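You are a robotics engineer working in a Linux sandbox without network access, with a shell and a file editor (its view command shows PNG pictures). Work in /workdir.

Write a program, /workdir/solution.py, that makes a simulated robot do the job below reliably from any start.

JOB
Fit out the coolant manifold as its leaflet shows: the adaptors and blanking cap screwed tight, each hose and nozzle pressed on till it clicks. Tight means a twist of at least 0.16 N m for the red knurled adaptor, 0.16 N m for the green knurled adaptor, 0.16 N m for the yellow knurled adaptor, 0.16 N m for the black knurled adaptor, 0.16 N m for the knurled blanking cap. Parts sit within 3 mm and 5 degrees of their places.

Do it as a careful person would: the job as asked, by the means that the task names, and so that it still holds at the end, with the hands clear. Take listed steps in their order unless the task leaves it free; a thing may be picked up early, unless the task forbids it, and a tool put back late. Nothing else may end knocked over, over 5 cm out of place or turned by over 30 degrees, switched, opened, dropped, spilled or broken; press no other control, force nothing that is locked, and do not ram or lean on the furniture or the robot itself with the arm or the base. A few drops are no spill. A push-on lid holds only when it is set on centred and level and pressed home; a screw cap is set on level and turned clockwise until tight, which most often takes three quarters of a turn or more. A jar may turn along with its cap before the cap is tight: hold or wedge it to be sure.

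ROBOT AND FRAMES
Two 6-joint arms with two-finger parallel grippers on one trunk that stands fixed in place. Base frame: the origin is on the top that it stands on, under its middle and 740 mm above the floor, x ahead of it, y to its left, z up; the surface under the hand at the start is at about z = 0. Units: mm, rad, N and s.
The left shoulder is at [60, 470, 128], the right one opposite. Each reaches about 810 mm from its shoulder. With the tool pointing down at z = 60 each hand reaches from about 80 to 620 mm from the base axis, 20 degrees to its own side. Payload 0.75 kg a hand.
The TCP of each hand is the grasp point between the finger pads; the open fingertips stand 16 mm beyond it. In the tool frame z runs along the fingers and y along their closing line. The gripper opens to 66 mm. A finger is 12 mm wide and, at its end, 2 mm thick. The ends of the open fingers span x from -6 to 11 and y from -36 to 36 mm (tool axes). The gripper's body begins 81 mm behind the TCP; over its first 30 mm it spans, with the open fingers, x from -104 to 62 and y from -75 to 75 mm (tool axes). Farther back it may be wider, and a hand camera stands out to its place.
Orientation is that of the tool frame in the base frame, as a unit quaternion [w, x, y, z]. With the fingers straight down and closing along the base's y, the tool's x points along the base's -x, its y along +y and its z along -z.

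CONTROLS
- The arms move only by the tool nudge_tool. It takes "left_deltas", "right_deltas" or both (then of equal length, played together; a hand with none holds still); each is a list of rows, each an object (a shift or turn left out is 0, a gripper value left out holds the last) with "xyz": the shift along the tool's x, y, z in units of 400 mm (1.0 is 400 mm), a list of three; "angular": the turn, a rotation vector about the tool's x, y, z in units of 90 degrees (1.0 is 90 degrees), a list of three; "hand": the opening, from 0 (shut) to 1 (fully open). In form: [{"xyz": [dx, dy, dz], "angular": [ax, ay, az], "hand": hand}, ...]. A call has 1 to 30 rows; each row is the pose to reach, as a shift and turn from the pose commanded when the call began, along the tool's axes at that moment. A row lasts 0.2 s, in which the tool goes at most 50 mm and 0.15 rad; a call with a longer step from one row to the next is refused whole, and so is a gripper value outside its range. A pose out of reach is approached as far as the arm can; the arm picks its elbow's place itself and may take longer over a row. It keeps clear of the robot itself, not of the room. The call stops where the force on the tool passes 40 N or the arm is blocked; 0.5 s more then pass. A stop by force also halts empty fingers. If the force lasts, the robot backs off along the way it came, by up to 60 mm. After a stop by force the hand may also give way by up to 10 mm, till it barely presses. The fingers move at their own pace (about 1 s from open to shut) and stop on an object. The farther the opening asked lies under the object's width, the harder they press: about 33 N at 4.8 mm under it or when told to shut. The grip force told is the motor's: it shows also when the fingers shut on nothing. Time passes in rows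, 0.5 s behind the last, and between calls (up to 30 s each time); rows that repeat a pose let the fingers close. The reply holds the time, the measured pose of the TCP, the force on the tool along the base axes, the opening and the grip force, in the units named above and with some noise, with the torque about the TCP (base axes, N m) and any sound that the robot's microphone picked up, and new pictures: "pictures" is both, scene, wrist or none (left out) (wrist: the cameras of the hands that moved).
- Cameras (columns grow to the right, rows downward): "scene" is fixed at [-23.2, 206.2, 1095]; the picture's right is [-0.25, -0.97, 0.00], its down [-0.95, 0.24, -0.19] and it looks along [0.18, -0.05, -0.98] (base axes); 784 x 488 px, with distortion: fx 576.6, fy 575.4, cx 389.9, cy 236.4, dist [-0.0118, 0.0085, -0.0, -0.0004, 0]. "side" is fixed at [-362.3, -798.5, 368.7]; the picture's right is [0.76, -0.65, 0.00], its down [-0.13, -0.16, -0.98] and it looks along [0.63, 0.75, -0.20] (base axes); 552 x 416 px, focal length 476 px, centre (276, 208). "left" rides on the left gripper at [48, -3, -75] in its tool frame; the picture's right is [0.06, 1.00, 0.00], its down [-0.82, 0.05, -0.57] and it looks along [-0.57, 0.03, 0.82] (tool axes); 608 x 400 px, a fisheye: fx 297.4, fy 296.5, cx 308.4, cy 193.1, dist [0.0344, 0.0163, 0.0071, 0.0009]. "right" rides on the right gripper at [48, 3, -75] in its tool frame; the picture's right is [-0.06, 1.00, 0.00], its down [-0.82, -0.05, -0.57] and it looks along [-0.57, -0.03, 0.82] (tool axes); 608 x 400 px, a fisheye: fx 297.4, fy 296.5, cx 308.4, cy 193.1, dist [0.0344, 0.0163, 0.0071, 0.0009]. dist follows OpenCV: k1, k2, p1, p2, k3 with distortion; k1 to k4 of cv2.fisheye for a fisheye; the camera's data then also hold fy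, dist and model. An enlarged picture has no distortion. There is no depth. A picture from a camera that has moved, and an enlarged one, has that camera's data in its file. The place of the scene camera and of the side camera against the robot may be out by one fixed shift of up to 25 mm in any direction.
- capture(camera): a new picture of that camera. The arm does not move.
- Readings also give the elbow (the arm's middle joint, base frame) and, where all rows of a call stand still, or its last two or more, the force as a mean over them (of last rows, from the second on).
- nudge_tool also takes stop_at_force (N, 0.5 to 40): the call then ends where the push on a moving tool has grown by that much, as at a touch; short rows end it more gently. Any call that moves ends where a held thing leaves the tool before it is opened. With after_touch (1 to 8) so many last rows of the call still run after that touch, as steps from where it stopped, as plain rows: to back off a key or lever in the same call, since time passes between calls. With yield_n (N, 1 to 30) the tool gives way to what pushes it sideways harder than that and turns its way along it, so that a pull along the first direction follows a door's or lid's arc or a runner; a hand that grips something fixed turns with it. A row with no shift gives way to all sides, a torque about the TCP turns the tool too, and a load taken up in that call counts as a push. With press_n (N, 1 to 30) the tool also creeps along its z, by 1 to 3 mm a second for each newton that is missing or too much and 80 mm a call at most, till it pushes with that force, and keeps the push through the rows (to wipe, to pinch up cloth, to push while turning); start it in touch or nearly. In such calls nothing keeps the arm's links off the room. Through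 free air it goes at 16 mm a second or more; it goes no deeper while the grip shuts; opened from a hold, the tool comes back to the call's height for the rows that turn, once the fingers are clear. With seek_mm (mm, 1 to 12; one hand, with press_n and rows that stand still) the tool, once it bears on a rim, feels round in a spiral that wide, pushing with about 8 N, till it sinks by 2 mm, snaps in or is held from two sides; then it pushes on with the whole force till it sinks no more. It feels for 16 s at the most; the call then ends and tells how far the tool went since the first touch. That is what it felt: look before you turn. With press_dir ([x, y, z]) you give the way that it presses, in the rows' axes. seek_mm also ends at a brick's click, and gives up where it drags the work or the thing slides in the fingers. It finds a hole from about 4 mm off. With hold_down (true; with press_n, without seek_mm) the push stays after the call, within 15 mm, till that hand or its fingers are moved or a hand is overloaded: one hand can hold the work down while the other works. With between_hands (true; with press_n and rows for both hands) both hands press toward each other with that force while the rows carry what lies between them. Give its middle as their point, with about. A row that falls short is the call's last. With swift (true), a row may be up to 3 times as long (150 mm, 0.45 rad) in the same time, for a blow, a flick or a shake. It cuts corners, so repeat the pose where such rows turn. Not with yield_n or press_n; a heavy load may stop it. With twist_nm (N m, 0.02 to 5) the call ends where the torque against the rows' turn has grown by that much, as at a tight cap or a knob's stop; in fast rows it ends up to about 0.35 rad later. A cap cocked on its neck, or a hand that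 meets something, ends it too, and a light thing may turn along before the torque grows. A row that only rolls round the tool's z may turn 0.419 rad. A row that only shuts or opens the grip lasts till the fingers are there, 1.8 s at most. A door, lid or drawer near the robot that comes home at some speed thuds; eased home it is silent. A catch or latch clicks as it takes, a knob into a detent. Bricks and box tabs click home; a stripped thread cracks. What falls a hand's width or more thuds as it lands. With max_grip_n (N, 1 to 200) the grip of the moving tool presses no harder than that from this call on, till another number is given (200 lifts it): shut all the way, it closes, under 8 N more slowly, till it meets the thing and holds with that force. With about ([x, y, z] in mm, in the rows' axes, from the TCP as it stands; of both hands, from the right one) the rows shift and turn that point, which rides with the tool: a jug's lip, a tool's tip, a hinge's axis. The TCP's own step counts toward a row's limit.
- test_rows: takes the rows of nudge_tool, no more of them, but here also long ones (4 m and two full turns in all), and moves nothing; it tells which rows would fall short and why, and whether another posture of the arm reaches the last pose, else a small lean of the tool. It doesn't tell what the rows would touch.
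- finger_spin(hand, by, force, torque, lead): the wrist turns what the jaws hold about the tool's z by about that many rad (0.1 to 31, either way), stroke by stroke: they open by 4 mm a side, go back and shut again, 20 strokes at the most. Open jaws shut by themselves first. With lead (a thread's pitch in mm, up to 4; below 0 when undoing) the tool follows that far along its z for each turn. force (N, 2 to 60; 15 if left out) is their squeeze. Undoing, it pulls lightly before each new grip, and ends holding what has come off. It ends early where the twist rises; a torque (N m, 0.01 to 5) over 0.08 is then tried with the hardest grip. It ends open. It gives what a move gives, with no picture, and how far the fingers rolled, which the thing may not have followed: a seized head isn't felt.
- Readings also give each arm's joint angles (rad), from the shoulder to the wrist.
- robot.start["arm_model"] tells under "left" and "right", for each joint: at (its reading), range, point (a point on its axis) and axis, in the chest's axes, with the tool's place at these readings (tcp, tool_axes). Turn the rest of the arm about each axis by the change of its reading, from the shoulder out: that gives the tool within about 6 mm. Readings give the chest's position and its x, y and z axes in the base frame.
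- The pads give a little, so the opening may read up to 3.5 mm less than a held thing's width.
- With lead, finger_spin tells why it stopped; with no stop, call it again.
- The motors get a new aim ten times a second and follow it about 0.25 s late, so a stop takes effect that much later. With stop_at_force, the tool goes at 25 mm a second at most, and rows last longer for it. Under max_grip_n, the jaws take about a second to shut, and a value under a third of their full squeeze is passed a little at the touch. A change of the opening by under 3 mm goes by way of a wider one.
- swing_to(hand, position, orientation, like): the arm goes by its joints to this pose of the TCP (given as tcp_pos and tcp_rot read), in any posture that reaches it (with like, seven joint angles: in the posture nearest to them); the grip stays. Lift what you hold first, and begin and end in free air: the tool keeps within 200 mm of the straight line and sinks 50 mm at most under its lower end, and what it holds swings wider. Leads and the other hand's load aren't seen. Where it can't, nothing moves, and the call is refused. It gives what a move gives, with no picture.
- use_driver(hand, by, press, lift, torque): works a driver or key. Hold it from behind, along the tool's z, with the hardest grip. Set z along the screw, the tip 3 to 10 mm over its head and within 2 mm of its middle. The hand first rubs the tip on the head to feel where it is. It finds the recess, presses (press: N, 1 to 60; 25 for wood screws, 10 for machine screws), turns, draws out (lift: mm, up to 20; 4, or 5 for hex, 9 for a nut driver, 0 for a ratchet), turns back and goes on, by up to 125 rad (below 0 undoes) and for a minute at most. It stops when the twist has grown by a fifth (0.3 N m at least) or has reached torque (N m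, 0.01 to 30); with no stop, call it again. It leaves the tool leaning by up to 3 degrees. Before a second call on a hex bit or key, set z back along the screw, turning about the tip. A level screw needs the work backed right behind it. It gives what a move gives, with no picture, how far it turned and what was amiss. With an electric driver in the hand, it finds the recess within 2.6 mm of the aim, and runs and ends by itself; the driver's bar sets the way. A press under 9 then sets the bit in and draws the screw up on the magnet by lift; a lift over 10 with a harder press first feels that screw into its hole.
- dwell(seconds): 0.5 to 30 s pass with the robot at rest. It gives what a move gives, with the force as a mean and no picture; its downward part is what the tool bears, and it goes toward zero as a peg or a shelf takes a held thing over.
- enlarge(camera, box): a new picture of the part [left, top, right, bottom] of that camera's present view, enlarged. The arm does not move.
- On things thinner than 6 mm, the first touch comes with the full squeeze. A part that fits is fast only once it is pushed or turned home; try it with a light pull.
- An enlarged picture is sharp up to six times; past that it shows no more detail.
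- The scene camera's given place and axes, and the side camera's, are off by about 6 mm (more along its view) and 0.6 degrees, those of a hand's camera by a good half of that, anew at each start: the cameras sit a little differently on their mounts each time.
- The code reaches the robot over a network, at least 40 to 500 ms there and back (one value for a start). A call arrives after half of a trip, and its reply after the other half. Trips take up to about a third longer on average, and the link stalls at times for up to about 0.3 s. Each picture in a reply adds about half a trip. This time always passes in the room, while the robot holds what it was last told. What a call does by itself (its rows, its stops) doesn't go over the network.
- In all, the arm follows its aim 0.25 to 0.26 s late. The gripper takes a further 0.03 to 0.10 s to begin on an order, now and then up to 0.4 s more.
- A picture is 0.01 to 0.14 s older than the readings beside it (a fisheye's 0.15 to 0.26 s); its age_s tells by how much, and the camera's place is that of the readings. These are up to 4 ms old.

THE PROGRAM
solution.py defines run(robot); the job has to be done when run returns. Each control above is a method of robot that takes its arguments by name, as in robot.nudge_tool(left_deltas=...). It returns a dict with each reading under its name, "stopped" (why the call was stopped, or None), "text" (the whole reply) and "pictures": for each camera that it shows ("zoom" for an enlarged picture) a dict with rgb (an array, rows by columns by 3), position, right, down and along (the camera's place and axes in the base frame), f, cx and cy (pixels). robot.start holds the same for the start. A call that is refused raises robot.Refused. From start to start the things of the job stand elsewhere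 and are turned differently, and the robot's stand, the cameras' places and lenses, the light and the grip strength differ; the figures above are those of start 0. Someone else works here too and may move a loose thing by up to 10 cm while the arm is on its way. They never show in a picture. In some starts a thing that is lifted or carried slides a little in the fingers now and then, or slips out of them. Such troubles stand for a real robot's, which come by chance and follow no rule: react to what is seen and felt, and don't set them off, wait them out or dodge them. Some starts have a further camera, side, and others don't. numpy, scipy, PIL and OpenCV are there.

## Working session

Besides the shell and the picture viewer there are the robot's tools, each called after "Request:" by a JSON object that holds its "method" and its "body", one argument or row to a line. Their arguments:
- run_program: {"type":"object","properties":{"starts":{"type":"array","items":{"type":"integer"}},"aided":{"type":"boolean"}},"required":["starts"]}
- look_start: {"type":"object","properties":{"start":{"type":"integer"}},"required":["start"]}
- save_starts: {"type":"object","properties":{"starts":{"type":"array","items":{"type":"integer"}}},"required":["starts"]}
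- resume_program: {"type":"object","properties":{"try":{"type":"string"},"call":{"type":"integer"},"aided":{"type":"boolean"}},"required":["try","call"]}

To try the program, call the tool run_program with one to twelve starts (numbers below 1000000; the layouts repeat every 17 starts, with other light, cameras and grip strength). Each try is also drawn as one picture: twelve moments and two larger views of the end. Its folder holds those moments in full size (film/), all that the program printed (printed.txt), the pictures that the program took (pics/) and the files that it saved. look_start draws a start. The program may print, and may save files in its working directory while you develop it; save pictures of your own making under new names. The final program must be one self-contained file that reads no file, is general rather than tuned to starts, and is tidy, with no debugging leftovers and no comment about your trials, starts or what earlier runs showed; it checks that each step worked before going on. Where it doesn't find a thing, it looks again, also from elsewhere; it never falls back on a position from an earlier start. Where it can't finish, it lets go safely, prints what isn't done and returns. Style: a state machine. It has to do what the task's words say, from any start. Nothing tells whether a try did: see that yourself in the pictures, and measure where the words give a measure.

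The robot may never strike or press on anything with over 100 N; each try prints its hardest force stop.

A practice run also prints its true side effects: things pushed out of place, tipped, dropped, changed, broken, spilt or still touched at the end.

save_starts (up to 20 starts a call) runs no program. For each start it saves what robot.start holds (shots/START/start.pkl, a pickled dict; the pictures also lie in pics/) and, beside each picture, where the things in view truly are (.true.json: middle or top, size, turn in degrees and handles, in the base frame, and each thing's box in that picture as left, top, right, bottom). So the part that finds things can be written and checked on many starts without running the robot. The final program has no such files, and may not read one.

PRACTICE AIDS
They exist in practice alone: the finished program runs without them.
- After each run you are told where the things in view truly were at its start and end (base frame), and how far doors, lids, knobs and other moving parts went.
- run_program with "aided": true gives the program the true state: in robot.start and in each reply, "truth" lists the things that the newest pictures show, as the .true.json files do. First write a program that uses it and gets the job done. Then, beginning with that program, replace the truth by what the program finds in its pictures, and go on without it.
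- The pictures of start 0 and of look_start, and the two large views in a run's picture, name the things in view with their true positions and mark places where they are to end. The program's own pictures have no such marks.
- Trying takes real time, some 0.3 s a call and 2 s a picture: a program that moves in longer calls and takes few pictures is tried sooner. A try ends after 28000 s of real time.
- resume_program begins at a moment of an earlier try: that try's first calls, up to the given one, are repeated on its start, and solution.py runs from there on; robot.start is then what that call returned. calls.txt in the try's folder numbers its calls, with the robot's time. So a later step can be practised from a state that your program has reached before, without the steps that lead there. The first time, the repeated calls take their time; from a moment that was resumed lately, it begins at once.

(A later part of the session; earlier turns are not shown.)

Request:
{"method": "run_program", "body": {
  "starts": [143,48,53,79,129,91,74,132],
  "aided": true
}}

```text
start 143: the program ran to its end; ended at 1272 s after 858 calls; force stops 0; side effects: none; picture: runs/046_start143/film.png
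truly, at the start (base frame, mm): red knurled adaptor middle [428.0, -50.0, 16.0], turned -91.0 degrees; longest hose middle [425.0, -196.0, 60.0], turned -93.0 degrees; cone nozzle middle [409.0, 17.0, 18.0], turned 8.0 degrees; green knurled adaptor middle [239.0, 324.0, 16.0], turned 122.0 degrees; medium hose middle [434.0, 87.0, 30.0], turned -74.0 degrees; needle nozzle middle [424.0, -98.0, 25.0], turned 14.0 degrees; yellow knurled adaptor middle [296.0, 172.0, 16.0], turned -85.0 degrees; short hose middle [117.0, -248.0, 22.0], turned -117.0 degrees; flare nozzle middle [452.0, -298.0, 18.0], turned -134.0 degrees; black knurled adaptor middle [401.0, 299.0, 28.0], turned 45.0 degrees; long hose middle [367.0, -101.0, 39.0], turned -54.0 degrees; stub nozzle middle [122.0, -60.0, 12.0], turned 36.0 degrees; knurled blanking cap middle [377.0, 359.0, 9.0], turned 31.0 degrees; wheel arbor middle [405.0, -385.0, 104.0], turned -90.0 degrees; knurled nut middle [405.0, -465.0, 20.0], turned -90.0 degrees; brass bush middle [325.0, -465.0, 26.0], turned -90.0 degrees
truly, at the end (base frame, mm): red knurled adaptor middle [285.0, 128.0, 58.0], turned -103.0 degrees; longest hose middle [285.0, 128.0, 113.0], turned -20.0 degrees; cone nozzle middle [285.0, 128.0, 171.0], turned -122.0 degrees; green knurled adaptor middle [285.0, 74.0, 58.0], turned 154.0 degrees; medium hose middle [285.0, 74.0, 95.0], turned -87.0 degrees; needle nozzle middle [285.0, 74.0, 143.0], turned 35.0 degrees; yellow knurled adaptor middle [285.0, -34.0, 58.0], turned 131.0 degrees; short hose middle [285.0, -34.0, 87.0], turned -122.0 degrees; flare nozzle middle [285.0, -34.0, 118.0], turned -176.0 degrees; black knurled adaptor middle [285.0, -88.0, 58.0], turned 80.0 degrees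; long hose middle [285.0, -88.0, 104.0], turned -43.0 degrees; stub nozzle middle [285.0, -88.0, 147.0], turned 11.0 degrees; knurled blanking cap middle [285.0, 20.0, 51.0], turned -9.0 degrees; wheel arbor middle [405.0, -385.0, 104.0], turned -90.0 degrees; brass bush middle [325.0, -465.0, 26.0], turned -90.0 degrees; blue spacer middle [240.0, -465.0, 20.0], turned -90.0 degrees
calls 858 t 1272.1 real 1816 fitted 13 clicks 12 pops 4 MB 270

start 48: the program ran to its end; ended at 1562 s after 991 calls; force stops 0; side effects: none; picture: runs/046_start48/film.png
truly, at the start (base frame, mm): red knurled adaptor middle [497.0, 15.0, 16.0], turned 81.0 degrees; longest hose middle [440.0, -125.0, 60.0], turned -90.0 degrees; cone nozzle middle [489.0, -141.0, 18.0], turned -53.0 degrees; green knurled adaptor middle [438.0, 382.0, 16.0], turned -109.0 degrees; medium hose middle [244.0, -44.0, 30.0], turned -126.0 degrees; needle nozzle middle [214.0, -270.0, 25.0], turned 129.0 degrees; yellow knurled adaptor middle [369.0, 142.0, 16.0], turned -64.0 degrees; short hose middle [347.0, -236.0, 22.0], turned 40.0 degrees; flare nozzle middle [294.0, 184.0, 18.0], turned 85.0 degrees; black knurled adaptor middle [430.0, 95.0, 16.0], turned 180.0 degrees; long hose middle [502.0, -71.0, 39.0], turned -84.0 degrees; stub nozzle middle [361.0, -85.0, 12.0], turned 118.0 degrees; knurled blanking cap middle [272.0, 116.0, 9.0], turned -176.0 degrees; narrow grinding wheel middle [370.0, -715.0, 28.0], turned -90.0 degrees; wheel board middle [370.0, -750.0, 15.0], turned -90.0 degrees; cup grinding wheel middle [450.0, -780.0, 38.0], turned -90.0 degrees
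truly, at the end (base frame, mm): red knurled adaptor middle [335.0, 178.0, 58.0], turned -87.0 degrees; longest hose middle [335.0, 178.0, 113.0], turned -67.0 degrees; cone nozzle middle [335.0, 178.0, 171.0], turned -147.0 degrees; green knurled adaptor middle [335.0, 124.0, 58.0], turned -86.0 degrees; medium hose middle [335.0, 124.0, 95.0], turned -107.0 degrees; needle nozzle middle [335.0, 124.0, 143.0], turned -107.0 degrees; yellow knurled adaptor middle [335.0, 16.0, 58.0], turned -52.0 degrees; short hose middle [335.0, 16.0, 87.0], turned -131.0 degrees; flare nozzle middle [335.0, 16.0, 118.0], turned -49.0 degrees; black knurled adaptor middle [335.0, -38.0, 58.0], turned -133.0 degrees; long hose middle [335.0, -38.0, 104.0], turned -31.0 degrees; stub nozzle middle [335.0, -38.0, 147.0], turned 133.0 degrees; knurled blanking cap middle [335.0, 70.0, 51.0], turned 145.0 degrees; blue spacer middle [290.0, -415.0, 20.0], turned -90.0 degrees; brass bush middle [375.0, -415.0, 26.0], turned -90.0 degrees; red spacer middle [290.0, -335.0, 21.0], turned -90.0 degrees
calls 991 t 1562.3 real 2044 fitted 13 clicks 12 pops 4 MB 270

start 53: the program ran to its end; ended at 1577 s after 1077 calls; force stops 0; side effects: none; picture: runs/046_start53/film.png
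truly, at the start (base frame, mm): red knurled adaptor middle [334.0, 344.0, 16.0], turned -76.0 degrees; longest hose middle [452.0, -210.0, 60.0], turned -94.0 degrees; cone nozzle middle [251.0, -72.0, 18.0], turned 135.0 degrees; green knurled adaptor middle [458.0, 35.0, 16.0], turned -23.0 degrees; medium hose middle [177.0, -225.0, 30.0], turned -131.0 degrees; needle nozzle middle [475.0, -282.0, 37.0], turned 143.0 degrees; yellow knurled adaptor middle [266.0, 112.0, 16.0], turned -97.0 degrees; short hose middle [270.0, -119.0, 22.0], turned -50.0 degrees; flare nozzle middle [488.0, 98.0, 18.0], turned -127.0 degrees; black knurled adaptor middle [180.0, -67.0, 16.0], turned -166.0 degrees; long hose middle [507.0, -93.0, 39.0], turned 161.0 degrees; stub nozzle middle [371.0, -16.0, 12.0], turned -19.0 degrees; knurled blanking cap middle [298.0, 237.0, 21.0], turned -96.0 degrees; wheel arbor middle [455.0, -385.0, 104.0], turned -90.0 degrees; brass bush middle [375.0, -465.0, 26.0], turned -90.0 degrees; knurled nut middle [455.0, -465.0, 20.0], turned -90.0 degrees
truly, at the end (base frame, mm): red knurled adaptor middle [335.0, 128.0, 58.0], turned -101.0 degrees; longest hose middle [335.0, 128.0, 113.0], turned -4.0 degrees; cone nozzle middle [335.0, 128.0, 171.0], turned -138.0 degrees; green knurled adaptor middle [335.0, 74.0, 58.0], turned -172.0 degrees; medium hose middle [335.0, 74.0, 95.0], turned 14.0 degrees; needle nozzle middle [335.0, 74.0, 143.0], turned -143.0 degrees; yellow knurled adaptor middle [335.0, -34.0, 58.0], turned -95.0 degrees; short hose middle [335.0, -34.0, 87.0], turned -12.0 degrees; flare nozzle middle [335.0, -34.0, 118.0], turned -142.0 degrees; black knurled adaptor middle [335.0, -88.0, 58.0], turned 173.0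 degrees; long hose middle [335.0, -88.0, 104.0], turned 173.0 degrees; stub nozzle middle [335.0, -88.0, 147.0], turned -4.0 degrees; knurled blanking cap middle [335.0, 20.0, 51.0], turned -71.0 degrees; blue spacer middle [290.0, -465.0, 20.0], turned -90.0 degrees; red spacer middle [290.0, -385.0, 21.0], turned -90.0 degrees; brass bush middle [375.0, -465.0, 26.0], turned -90.0 degrees
approach, stub nozzle: the stub nozzle isn't where it was
verify, longest hose: it isn't on its carrier
calls 1077 t 1577.0 real 2121 fitted 13 clicks 12 pops 4 MB 270

start 79: the program ran to its end; ended at 1309 s after 887 calls; force stops 0; side effects: none; picture: runs/046_start79/film.png
truly, at the start (base frame, mm): red knurled adaptor middle [386.0, 118.0, 16.0], turned -56.0 degrees; longest hose middle [397.0, -108.0, 60.0], turned -84.0 degrees; cone nozzle middle [370.0, -29.0, 18.0], turned -66.0 degrees; green knurled adaptor middle [123.0, 202.0, 16.0], turned 27.0 degrees; medium hose middle [173.0, -29.0, 30.0], turned -77.0 degrees; needle nozzle middle [172.0, 49.0, 25.0], turned -5.0 degrees; yellow knurled adaptor middle [131.0, 321.0, 16.0], turned 113.0 degrees; short hose middle [434.0, 110.0, 22.0], turned -77.0 degrees; flare nozzle middle [208.0, 246.0, 18.0], turned -26.0 degrees; black knurled adaptor middle [319.0, 190.0, 16.0], turned -108.0 degrees; long hose middle [430.0, 40.0, 39.0], turned 161.0 degrees; stub nozzle middle [333.0, 89.0, 12.0], turned -176.0 degrees; knurled blanking cap middle [386.0, 22.0, 9.0], turned -173.0 degrees; knurled nut middle [405.0, -365.0, 20.0], turned -90.0 degrees; wheel pack leaflet middle [579.0, -510.0, 133.0], turned -90.0 degrees; brass bush middle [325.0, -365.0, 26.0], turned -90.0 degrees
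truly, at the end (base frame, mm): red knurled adaptor middle [285.0, 228.0, 58.0], turned -50.0 degrees; longest hose middle [285.0, 228.0, 113.0], turned -62.0 degrees; cone nozzle middle [285.0, 228.0, 171.0], turned -53.0 degrees; green knurled adaptor middle [285.0, 174.0, 58.0], turned 45.0 degrees; medium hose middle [285.0, 174.0, 95.0], turned -43.0 degrees; needle nozzle middle [285.0, 174.0, 143.0], turned 15.0 degrees; yellow knurled adaptor middle [285.0, 66.0, 58.0], turned 111.0 degrees; short hose middle [285.0, 66.0, 87.0], turned -31.0 degrees; flare nozzle middle [285.0, 66.0, 118.0], turned 64.0 degrees; black knurled adaptor middle [285.0, 12.0, 58.0], turned 123.0 degrees; long hose middle [285.0, 12.0, 104.0], turned 34.0 degrees; stub nozzle middle [285.0, 12.0, 147.0], turned -144.0 degrees; knurled blanking cap middle [285.0, 120.0, 51.0], turned 109.0 degrees; brass bush middle [325.0, -365.0, 26.0], turned -90.0 degrees; blue spacer middle [240.0, -365.0, 20.0], turned -90.0 degrees; wheel arbor middle [405.0, -285.0, 104.0], turned -90.0 degrees
calls 887 t 1309.1 real 1869 fitted 13 clicks 11 pops 3 MB 270

start 129: the program ran to its end; ended at 1308 s after 920 calls; force stops 0; side effects: none; picture: runs/046_start129/film.png
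truly, at the start (base frame, mm): red knurled adaptor middle [514.0, 276.0, 16.0], turned 116.0 degrees; longest hose middle [440.0, -175.0, 60.0], turned -90.0 degrees; cone nozzle middle [530.0, -233.0, 9.0], turned 101.0 degrees; green knurled adaptor middle [184.0, 251.0, 16.0], turned 90.0 degrees; medium hose middle [423.0, 68.0, 30.0], turned -148.0 degrees; needle nozzle middle [442.0, -46.0, 25.0], turned 53.0 degrees; yellow knurled adaptor middle [216.0, 245.0, 13.0], turned 91.0 degrees; short hose middle [191.0, 70.0, 22.0], turned 111.0 degrees; flare nozzle middle [458.0, -300.0, 18.0], turned 99.0 degrees; black knurled adaptor middle [459.0, 166.0, 16.0], turned 88.0 degrees; long hose middle [287.0, -296.0, 39.0], turned 62.0 degrees; stub nozzle middle [210.0, -224.0, 12.0], turned -34.0 degrees; knurled blanking cap middle [192.0, -7.0, 9.0], turned 110.0 degrees; wheel arbor middle [455.0, -385.0, 104.0], turned -90.0 degrees; brass bush middle [375.0, -465.0, 26.0], turned -90.0 degrees; knurled nut middle [455.0, -465.0, 20.0], turned -90.0 degrees
truly, at the end (base frame, mm): red knurled adaptor middle [335.0, 128.0, 58.0], turned 133.0 degrees; longest hose middle [335.0, 128.0, 113.0], turned -55.0 degrees; cone nozzle middle [335.0, 128.0, 171.0], turned -45.0 degrees; green knurled adaptor middle [335.0, 74.0, 58.0], turned 71.0 degrees; medium hose middle [335.0, 74.0, 95.0], turned -168.0 degrees; needle nozzle middle [335.0, 74.0, 143.0], turned 20.0 degrees; yellow knurled adaptor middle [335.0, -34.0, 58.0], turned -101.0 degrees; short hose middle [335.0, -34.0, 87.0], turned 104.0 degrees; flare nozzle middle [335.0, -34.0, 118.0], turned -171.0 degrees; black knurled adaptor middle [335.0, -88.0, 58.0], turned 72.0 degrees;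 long hose middle [335.0, -88.0, 104.0], turned 77.0 degrees; stub nozzle middle [335.0, -88.0, 147.0], turned 22.0 degrees; knurled blanking cap middle [335.0, 20.0, 51.0], turned 121.0 degrees; blue spacer middle [290.0, -465.0, 20.0], turned -90.0 degrees; red spacer middle [290.0, -385.0, 21.0], turned -90.0 degrees; brass bush middle [375.0, -465.0, 26.0], turned -90.0 degrees
calls 920 t 1307.9 real 1930 fitted 13 clicks 12 pops 4 MB 270

start 91: the program ran to its end; ended at 1530 s after 1006 calls; force stops 0; side effects: none; picture: runs/046_start91/film.png
truly, at the start (base frame, mm): red knurled adaptor middle [246.0, 184.0, 28.0], turned -59.0 degrees; longest hose middle [419.0, -170.0, 60.0], turned -90.0 degrees; cone nozzle middle [436.0, -99.0, 18.0], turned 34.0 degrees; green knurled adaptor middle [174.0, -25.0, 16.0], turned -50.0 degrees; medium hose middle [279.0, -292.0, 30.0], turned -6.0 degrees; needle nozzle middle [299.0, 51.0, 25.0], turned 142.0 degrees; yellow knurled adaptor middle [460.0, 66.0, 16.0], turned -173.0 degrees; short hose middle [452.0, -38.0, 22.0], turned -99.0 degrees; flare nozzle middle [323.0, -133.0, 27.0], turned 42.0 degrees; black knurled adaptor middle [302.0, 368.0, 16.0], turned 135.0 degrees; long hose middle [498.0, -138.0, 39.0], turned -179.0 degrees; stub nozzle middle [276.0, -7.0, 12.0], turned 108.0 degrees; knurled blanking cap middle [468.0, 6.0, 9.0], turned 24.0 degrees; fittings board middle [302.0, 242.0, 9.0], turned -87.0 degrees; hose board middle [329.0, -200.0, 10.0], turned -90.0 degrees; coolant header leaflet middle [599.0, 153.0, 133.0], turned -89.0 degrees
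truly, at the end (base frame, mm): red knurled adaptor middle [335.0, 128.0, 58.0], turned -39.0 degrees; longest hose middle [335.0, 128.0, 113.0], turned -76.0 degrees; cone nozzle middle [335.0, 128.0, 171.0], turned 7.0 degrees; green knurled adaptor middle [335.0, 74.0, 58.0], turned -25.0 degrees; medium hose middle [335.0, 74.0, 95.0], turned 9.0 degrees; needle nozzle middle [335.0, 74.0, 143.0], turned 88.0 degrees; yellow knurled adaptor middle [335.0, -34.0, 58.0], turned 174.0 degrees; short hose middle [335.0, -34.0, 87.0], turned -84.0 degrees; flare nozzle middle [335.0, -34.0, 118.0], turned 11.0 degrees; black knurled adaptor middle [335.0, -88.0, 58.0], turned -106.0 degrees; long hose middle [335.0, -88.0, 104.0], turned 73.0 degrees; stub nozzle middle [335.0, -88.0, 147.0], turned -115.0 degrees; knurled blanking cap middle [335.0, 20.0, 51.0], turned 126.0 degrees; blue spacer middle [290.0, -465.0, 20.0], turned -90.0 degrees; red spacer middle [290.0, -385.0, 21.0], turned -90.0 degrees; brass bush middle [375.0, -465.0, 26.0], turned -90.0 degrees
snap, medium hose: it didn't click on
calls 1006 t 1529.9 real 2177 fitted 13 clicks 12 pops 4 MB 270

start 74: the program ran to its end; ended at 1606 s after 1003 calls; force stops 0; side effects: none; picture: runs/046_start74/film.png
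truly, at the start (base frame, mm): red knurled adaptor middle [246.0, 184.0, 28.0], turned -59.0 degrees; longest hose middle [419.0, -170.0, 60.0], turned -90.0 degrees; cone nozzle middle [436.0, -99.0, 18.0], turned 34.0 degrees; green knurled adaptor middle [174.0, -25.0, 16.0], turned -50.0 degrees; medium hose middle [279.0, -292.0, 30.0], turned -6.0 degrees; needle nozzle middle [299.0, 51.0, 25.0], turned 142.0 degrees; yellow knurled adaptor middle [460.0, 66.0, 16.0], turned -173.0 degrees; short hose middle [452.0, -38.0, 22.0], turned -99.0 degrees; flare nozzle middle [323.0, -133.0, 27.0], turned 42.0 degrees; black knurled adaptor middle [302.0, 368.0, 16.0], turned 135.0 degrees; long hose middle [498.0, -138.0, 39.0], turned -179.0 degrees; stub nozzle middle [276.0, -7.0, 12.0], turned 108.0 degrees; knurled blanking cap middle [468.0, 6.0, 9.0], turned 24.0 degrees; fittings board middle [302.0, 242.0, 9.0], turned -87.0 degrees; hose board middle [330.0, -200.0, 10.0], turned -90.0 degrees; coolant header leaflet middle [599.0, 153.0, 133.0], turned -89.0 degrees
truly, at the end (base frame, mm): red knurled adaptor middle [335.0, 128.0, 58.0], turned -37.0 degrees; longest hose middle [335.0, 128.0, 113.0], turned -60.0 degrees; cone nozzle middle [335.0, 128.0, 171.0], turned 2.0 degrees; green knurled adaptor middle [335.0, 74.0, 58.0], turned -36.0 degrees; medium hose middle [335.0, 74.0, 95.0], turned 145.0 degrees; needle nozzle middle [335.0, 74.0, 143.0], turned 94.0 degrees; yellow knurled adaptor middle [335.0, -34.0, 58.0], turned 172.0 degrees; short hose middle [335.0, -34.0, 87.0], turned -84.0 degrees; flare nozzle middle [335.0, -34.0, 118.0], turned -141.0 degrees; black knurled adaptor middle [335.0, -88.0, 58.0], turned -113.0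 degrees; long hose middle [335.0, -88.0, 104.0], turned -86.0 degrees; stub nozzle middle [335.0, -88.0, 147.0], turned -63.0 degrees; knurled blanking cap middle [335.0, 20.0, 51.0], turned 26.0 degrees; blue spacer middle [290.0, -465.0, 20.0], turned -90.0 degrees; red spacer middle [290.0, -385.0, 21.0], turned -90.0 degrees; brass bush middle [375.0, -465.0, 26.0], turned -90.0 degrees
snap, medium hose: it didn't click on
calls 1003 t 1605.7 real 2099 fitted 13 clicks 11 pops 3 MB 270

start 132: the program ran to its end; ended at 1852 s after 1026 calls; force stops 0; side effects: none; picture: runs/046_start132/film.png
truly, at the start (base frame, mm): red knurled adaptor middle [222.0, -34.0, 16.0], turned -57.0 degrees; longest hose middle [444.0, -208.0, 60.0], turned -98.0 degrees; cone nozzle middle [433.0, -41.0, 18.0], turned 13.0 degrees; green knurled adaptor middle [495.0, 54.0, 16.0], turned 56.0 degrees; medium hose middle [278.0, -207.0, 42.0], turned 68.0 degrees; needle nozzle middle [537.0, -219.0, 8.0], turned 131.0 degrees; yellow knurled adaptor middle [164.0, 65.0, 16.0], turned 154.0 degrees; short hose middle [474.0, -3.0, 22.0], turned -160.0 degrees; flare nozzle middle [269.0, -113.0, 18.0], turned -152.0 degrees; black knurled adaptor middle [325.0, 309.0, 20.0], turned 57.0 degrees; long hose middle [213.0, 20.0, 39.0], turned -158.0 degrees; stub nozzle middle [166.0, -175.0, 12.0], turned 102.0 degrees; knurled blanking cap middle [416.0, 2.0, 9.0], turned 59.0 degrees; fittings board middle [363.0, 229.0, 9.0], turned -96.0 degrees; hose board middle [351.0, -226.0, 10.0], turned -98.0 degrees; coolant header leaflet middle [629.0, 20.0, 133.0], turned -90.0 degrees
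truly, at the end (base frame, mm): red knurled adaptor middle [335.0, 128.0, 58.0], turned -162.0 degrees; longest hose middle [335.0, 128.0, 113.0], turned -71.0 degrees; cone nozzle middle [335.0, 128.0, 171.0], turned 158.0 degrees; green knurled adaptor middle [335.0, 74.0, 58.0], turned -164.0 degrees; medium hose middle [335.0, 74.0, 95.0], turned 80.0 degrees; needle nozzle middle [335.0, 74.0, 143.0], turned -103.0 degrees; yellow knurled adaptor middle [335.0, -34.0, 58.0], turned 115.0 degrees; short hose middle [335.0, -34.0, 87.0], turned -148.0 degrees; flare nozzle middle [335.0, -34.0, 118.0], turned -151.0 degrees; black knurled adaptor middle [335.0, -88.0, 58.0], turned -105.0 degrees; long hose middle [335.0, -88.0, 104.0], turned -170.0 degrees; stub nozzle middle [335.0, -88.0, 147.0], turned 81.0 degrees; knurled blanking cap middle [335.0, 20.0, 51.0], turned 48.0 degrees; blue spacer middle [290.0, -465.0, 20.0], turned -90.0 degrees; red spacer middle [290.0, -385.0, 21.0], turned -90.0 degrees; brass bush middle [375.0, -465.0, 26.0], turned -90.0 degrees
calls 1026 t 1852.2 real 2350 fitted 13 clicks 12 pops 4 MB 270
```

```bash
cd /workdir && cat dev/build.sh && ls dev src && cat solution.py
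```

```text
#!/bin/sh
# joins src/*.py into dev/sol.py ; with "final" also into solution.py
cd /workdir; python3 - <<'P'
import glob
open('dev/sol.py','w').write('\n\n\n'.join(open(f).read().strip('\n') for f in sorted(glob.glob('src/*.py')))+'\n')
P
[ "$1" = final ] && cp dev/sol.py solution.py; true
dev:
__pycache__
an1.py
an2.py
an3.py
an4.py
an5.py
an6.py
an7.py
an8.py
base.py
build.sh
c1.py
c2.py
c3.py
cache.py
collect.py
e1.py
e2.py
e3.py
e4.py
ed.py
final_034.py
final_039.py
final_044.py
held.py
held.sh
inhand.py
jt.py
kin.py
leans.py
mech.py
mkb.py
mont.py
moved.py
off.py
offall.sh
pops.py
prof.py
raw.py
relook.py
rep.py
rolled.py
shares.py
sim.py
simodd.py
sol.py
spy.py
strokes.py
t1.py
t2.py
t3.py
t4.py
t5.py
t6.py
t7.py
t8.py
t9.py
tight.py
tops.py
vis0.py
why.py
wrapper.py
yaws.py

src:
10_geometry.py
20_shapes.py
30_model.py
40_arm.py
50_bench.py
60_plan.py
70_job.py
import sys; sys.path.insert(0,'/workdir/dev'); import spy, sol
def run(robot): spy.run(robot, stop=lambda job,n: job.troubles>=8)
```

```bash
cd /workdir && dev/build.sh final && cp solution.py dev/final_047.py && cp -r src /tmp/src_047 && python3 -m py_compile solution.py && wc solution.py && awk 'length>120' solution.py | wc -l; grep -nE "open\(|truth|imwrite|savez|pickle|np\.load|/workdir|TODO|debug|DEBUG" solution.py; diff dev/final_044.py solution.py
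```

```text
  2174  12636 106956 solution.py
0
483c483
<         self.tries, self.searches, self.alarms, self.turned, self.doubted = 0, 0, 0, 0.0, False
---
>         self.tries, self.searches, self.alarms, self.turned, self.doubted, self.misses = 0, 0, 0, 0.0, False, []
867a868,878
>         self.find_mount(self.picture(link.start["pictures"][name]))
> 
>     def find_mount(self, picture):
>         """Find how the camera sits on the hand, from where a picture shows the open fingers."""
>         seen, across = Sighting(picture, OpenFingers, self.tool.pose, self.fingers), np.arange(-12, 13)
>         shifts = grid(across, across, 2 * across) @ self.mount.R.T
>         pixels = picture.project(seen.points[:, None] - shifts @ self.tool.pose.R.T)
>         scores = np.clip(seen.contrast(pixels, 3), -0.3, 1).mean(0)
>         if scores.max() > 0.7:
>             self.camera.place(self.mount.shifted(shifts[scores.argmax()]), spread(3, 0.35), self.tool)
>             absorb(self.estimate, picture, [self.fingers], searches=0)
1414c1425
<         self.width, self.cost = 2 * part.shape.radius_at(height), cost
---
>         self.height, self.width, self.cost = height, 2 * part.shape.radius_at(height), cost
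1507c1518
<         """The ways to take a part, the best first, each arm and hold once."""
---
>         """The ways to take a part, the best first, each arm and hold once; what has failed before costs more."""
1510a1522
>             failures = sum((miss.arm is arm) + (miss.hold.height == hold.height) for miss in part.misses)
1512c1524
<                 move = Move(arm, hold.local, pose @ spin, width + room, hold.cost)
---
>                 move = Move(arm, hold.local, pose @ spin, width + room, hold.cost + 0.7 * failures)
1973a1986
>         part.misses.append(pick)  # until the fingers have closed on it
1979a1993
>         part.misses.pop()
```

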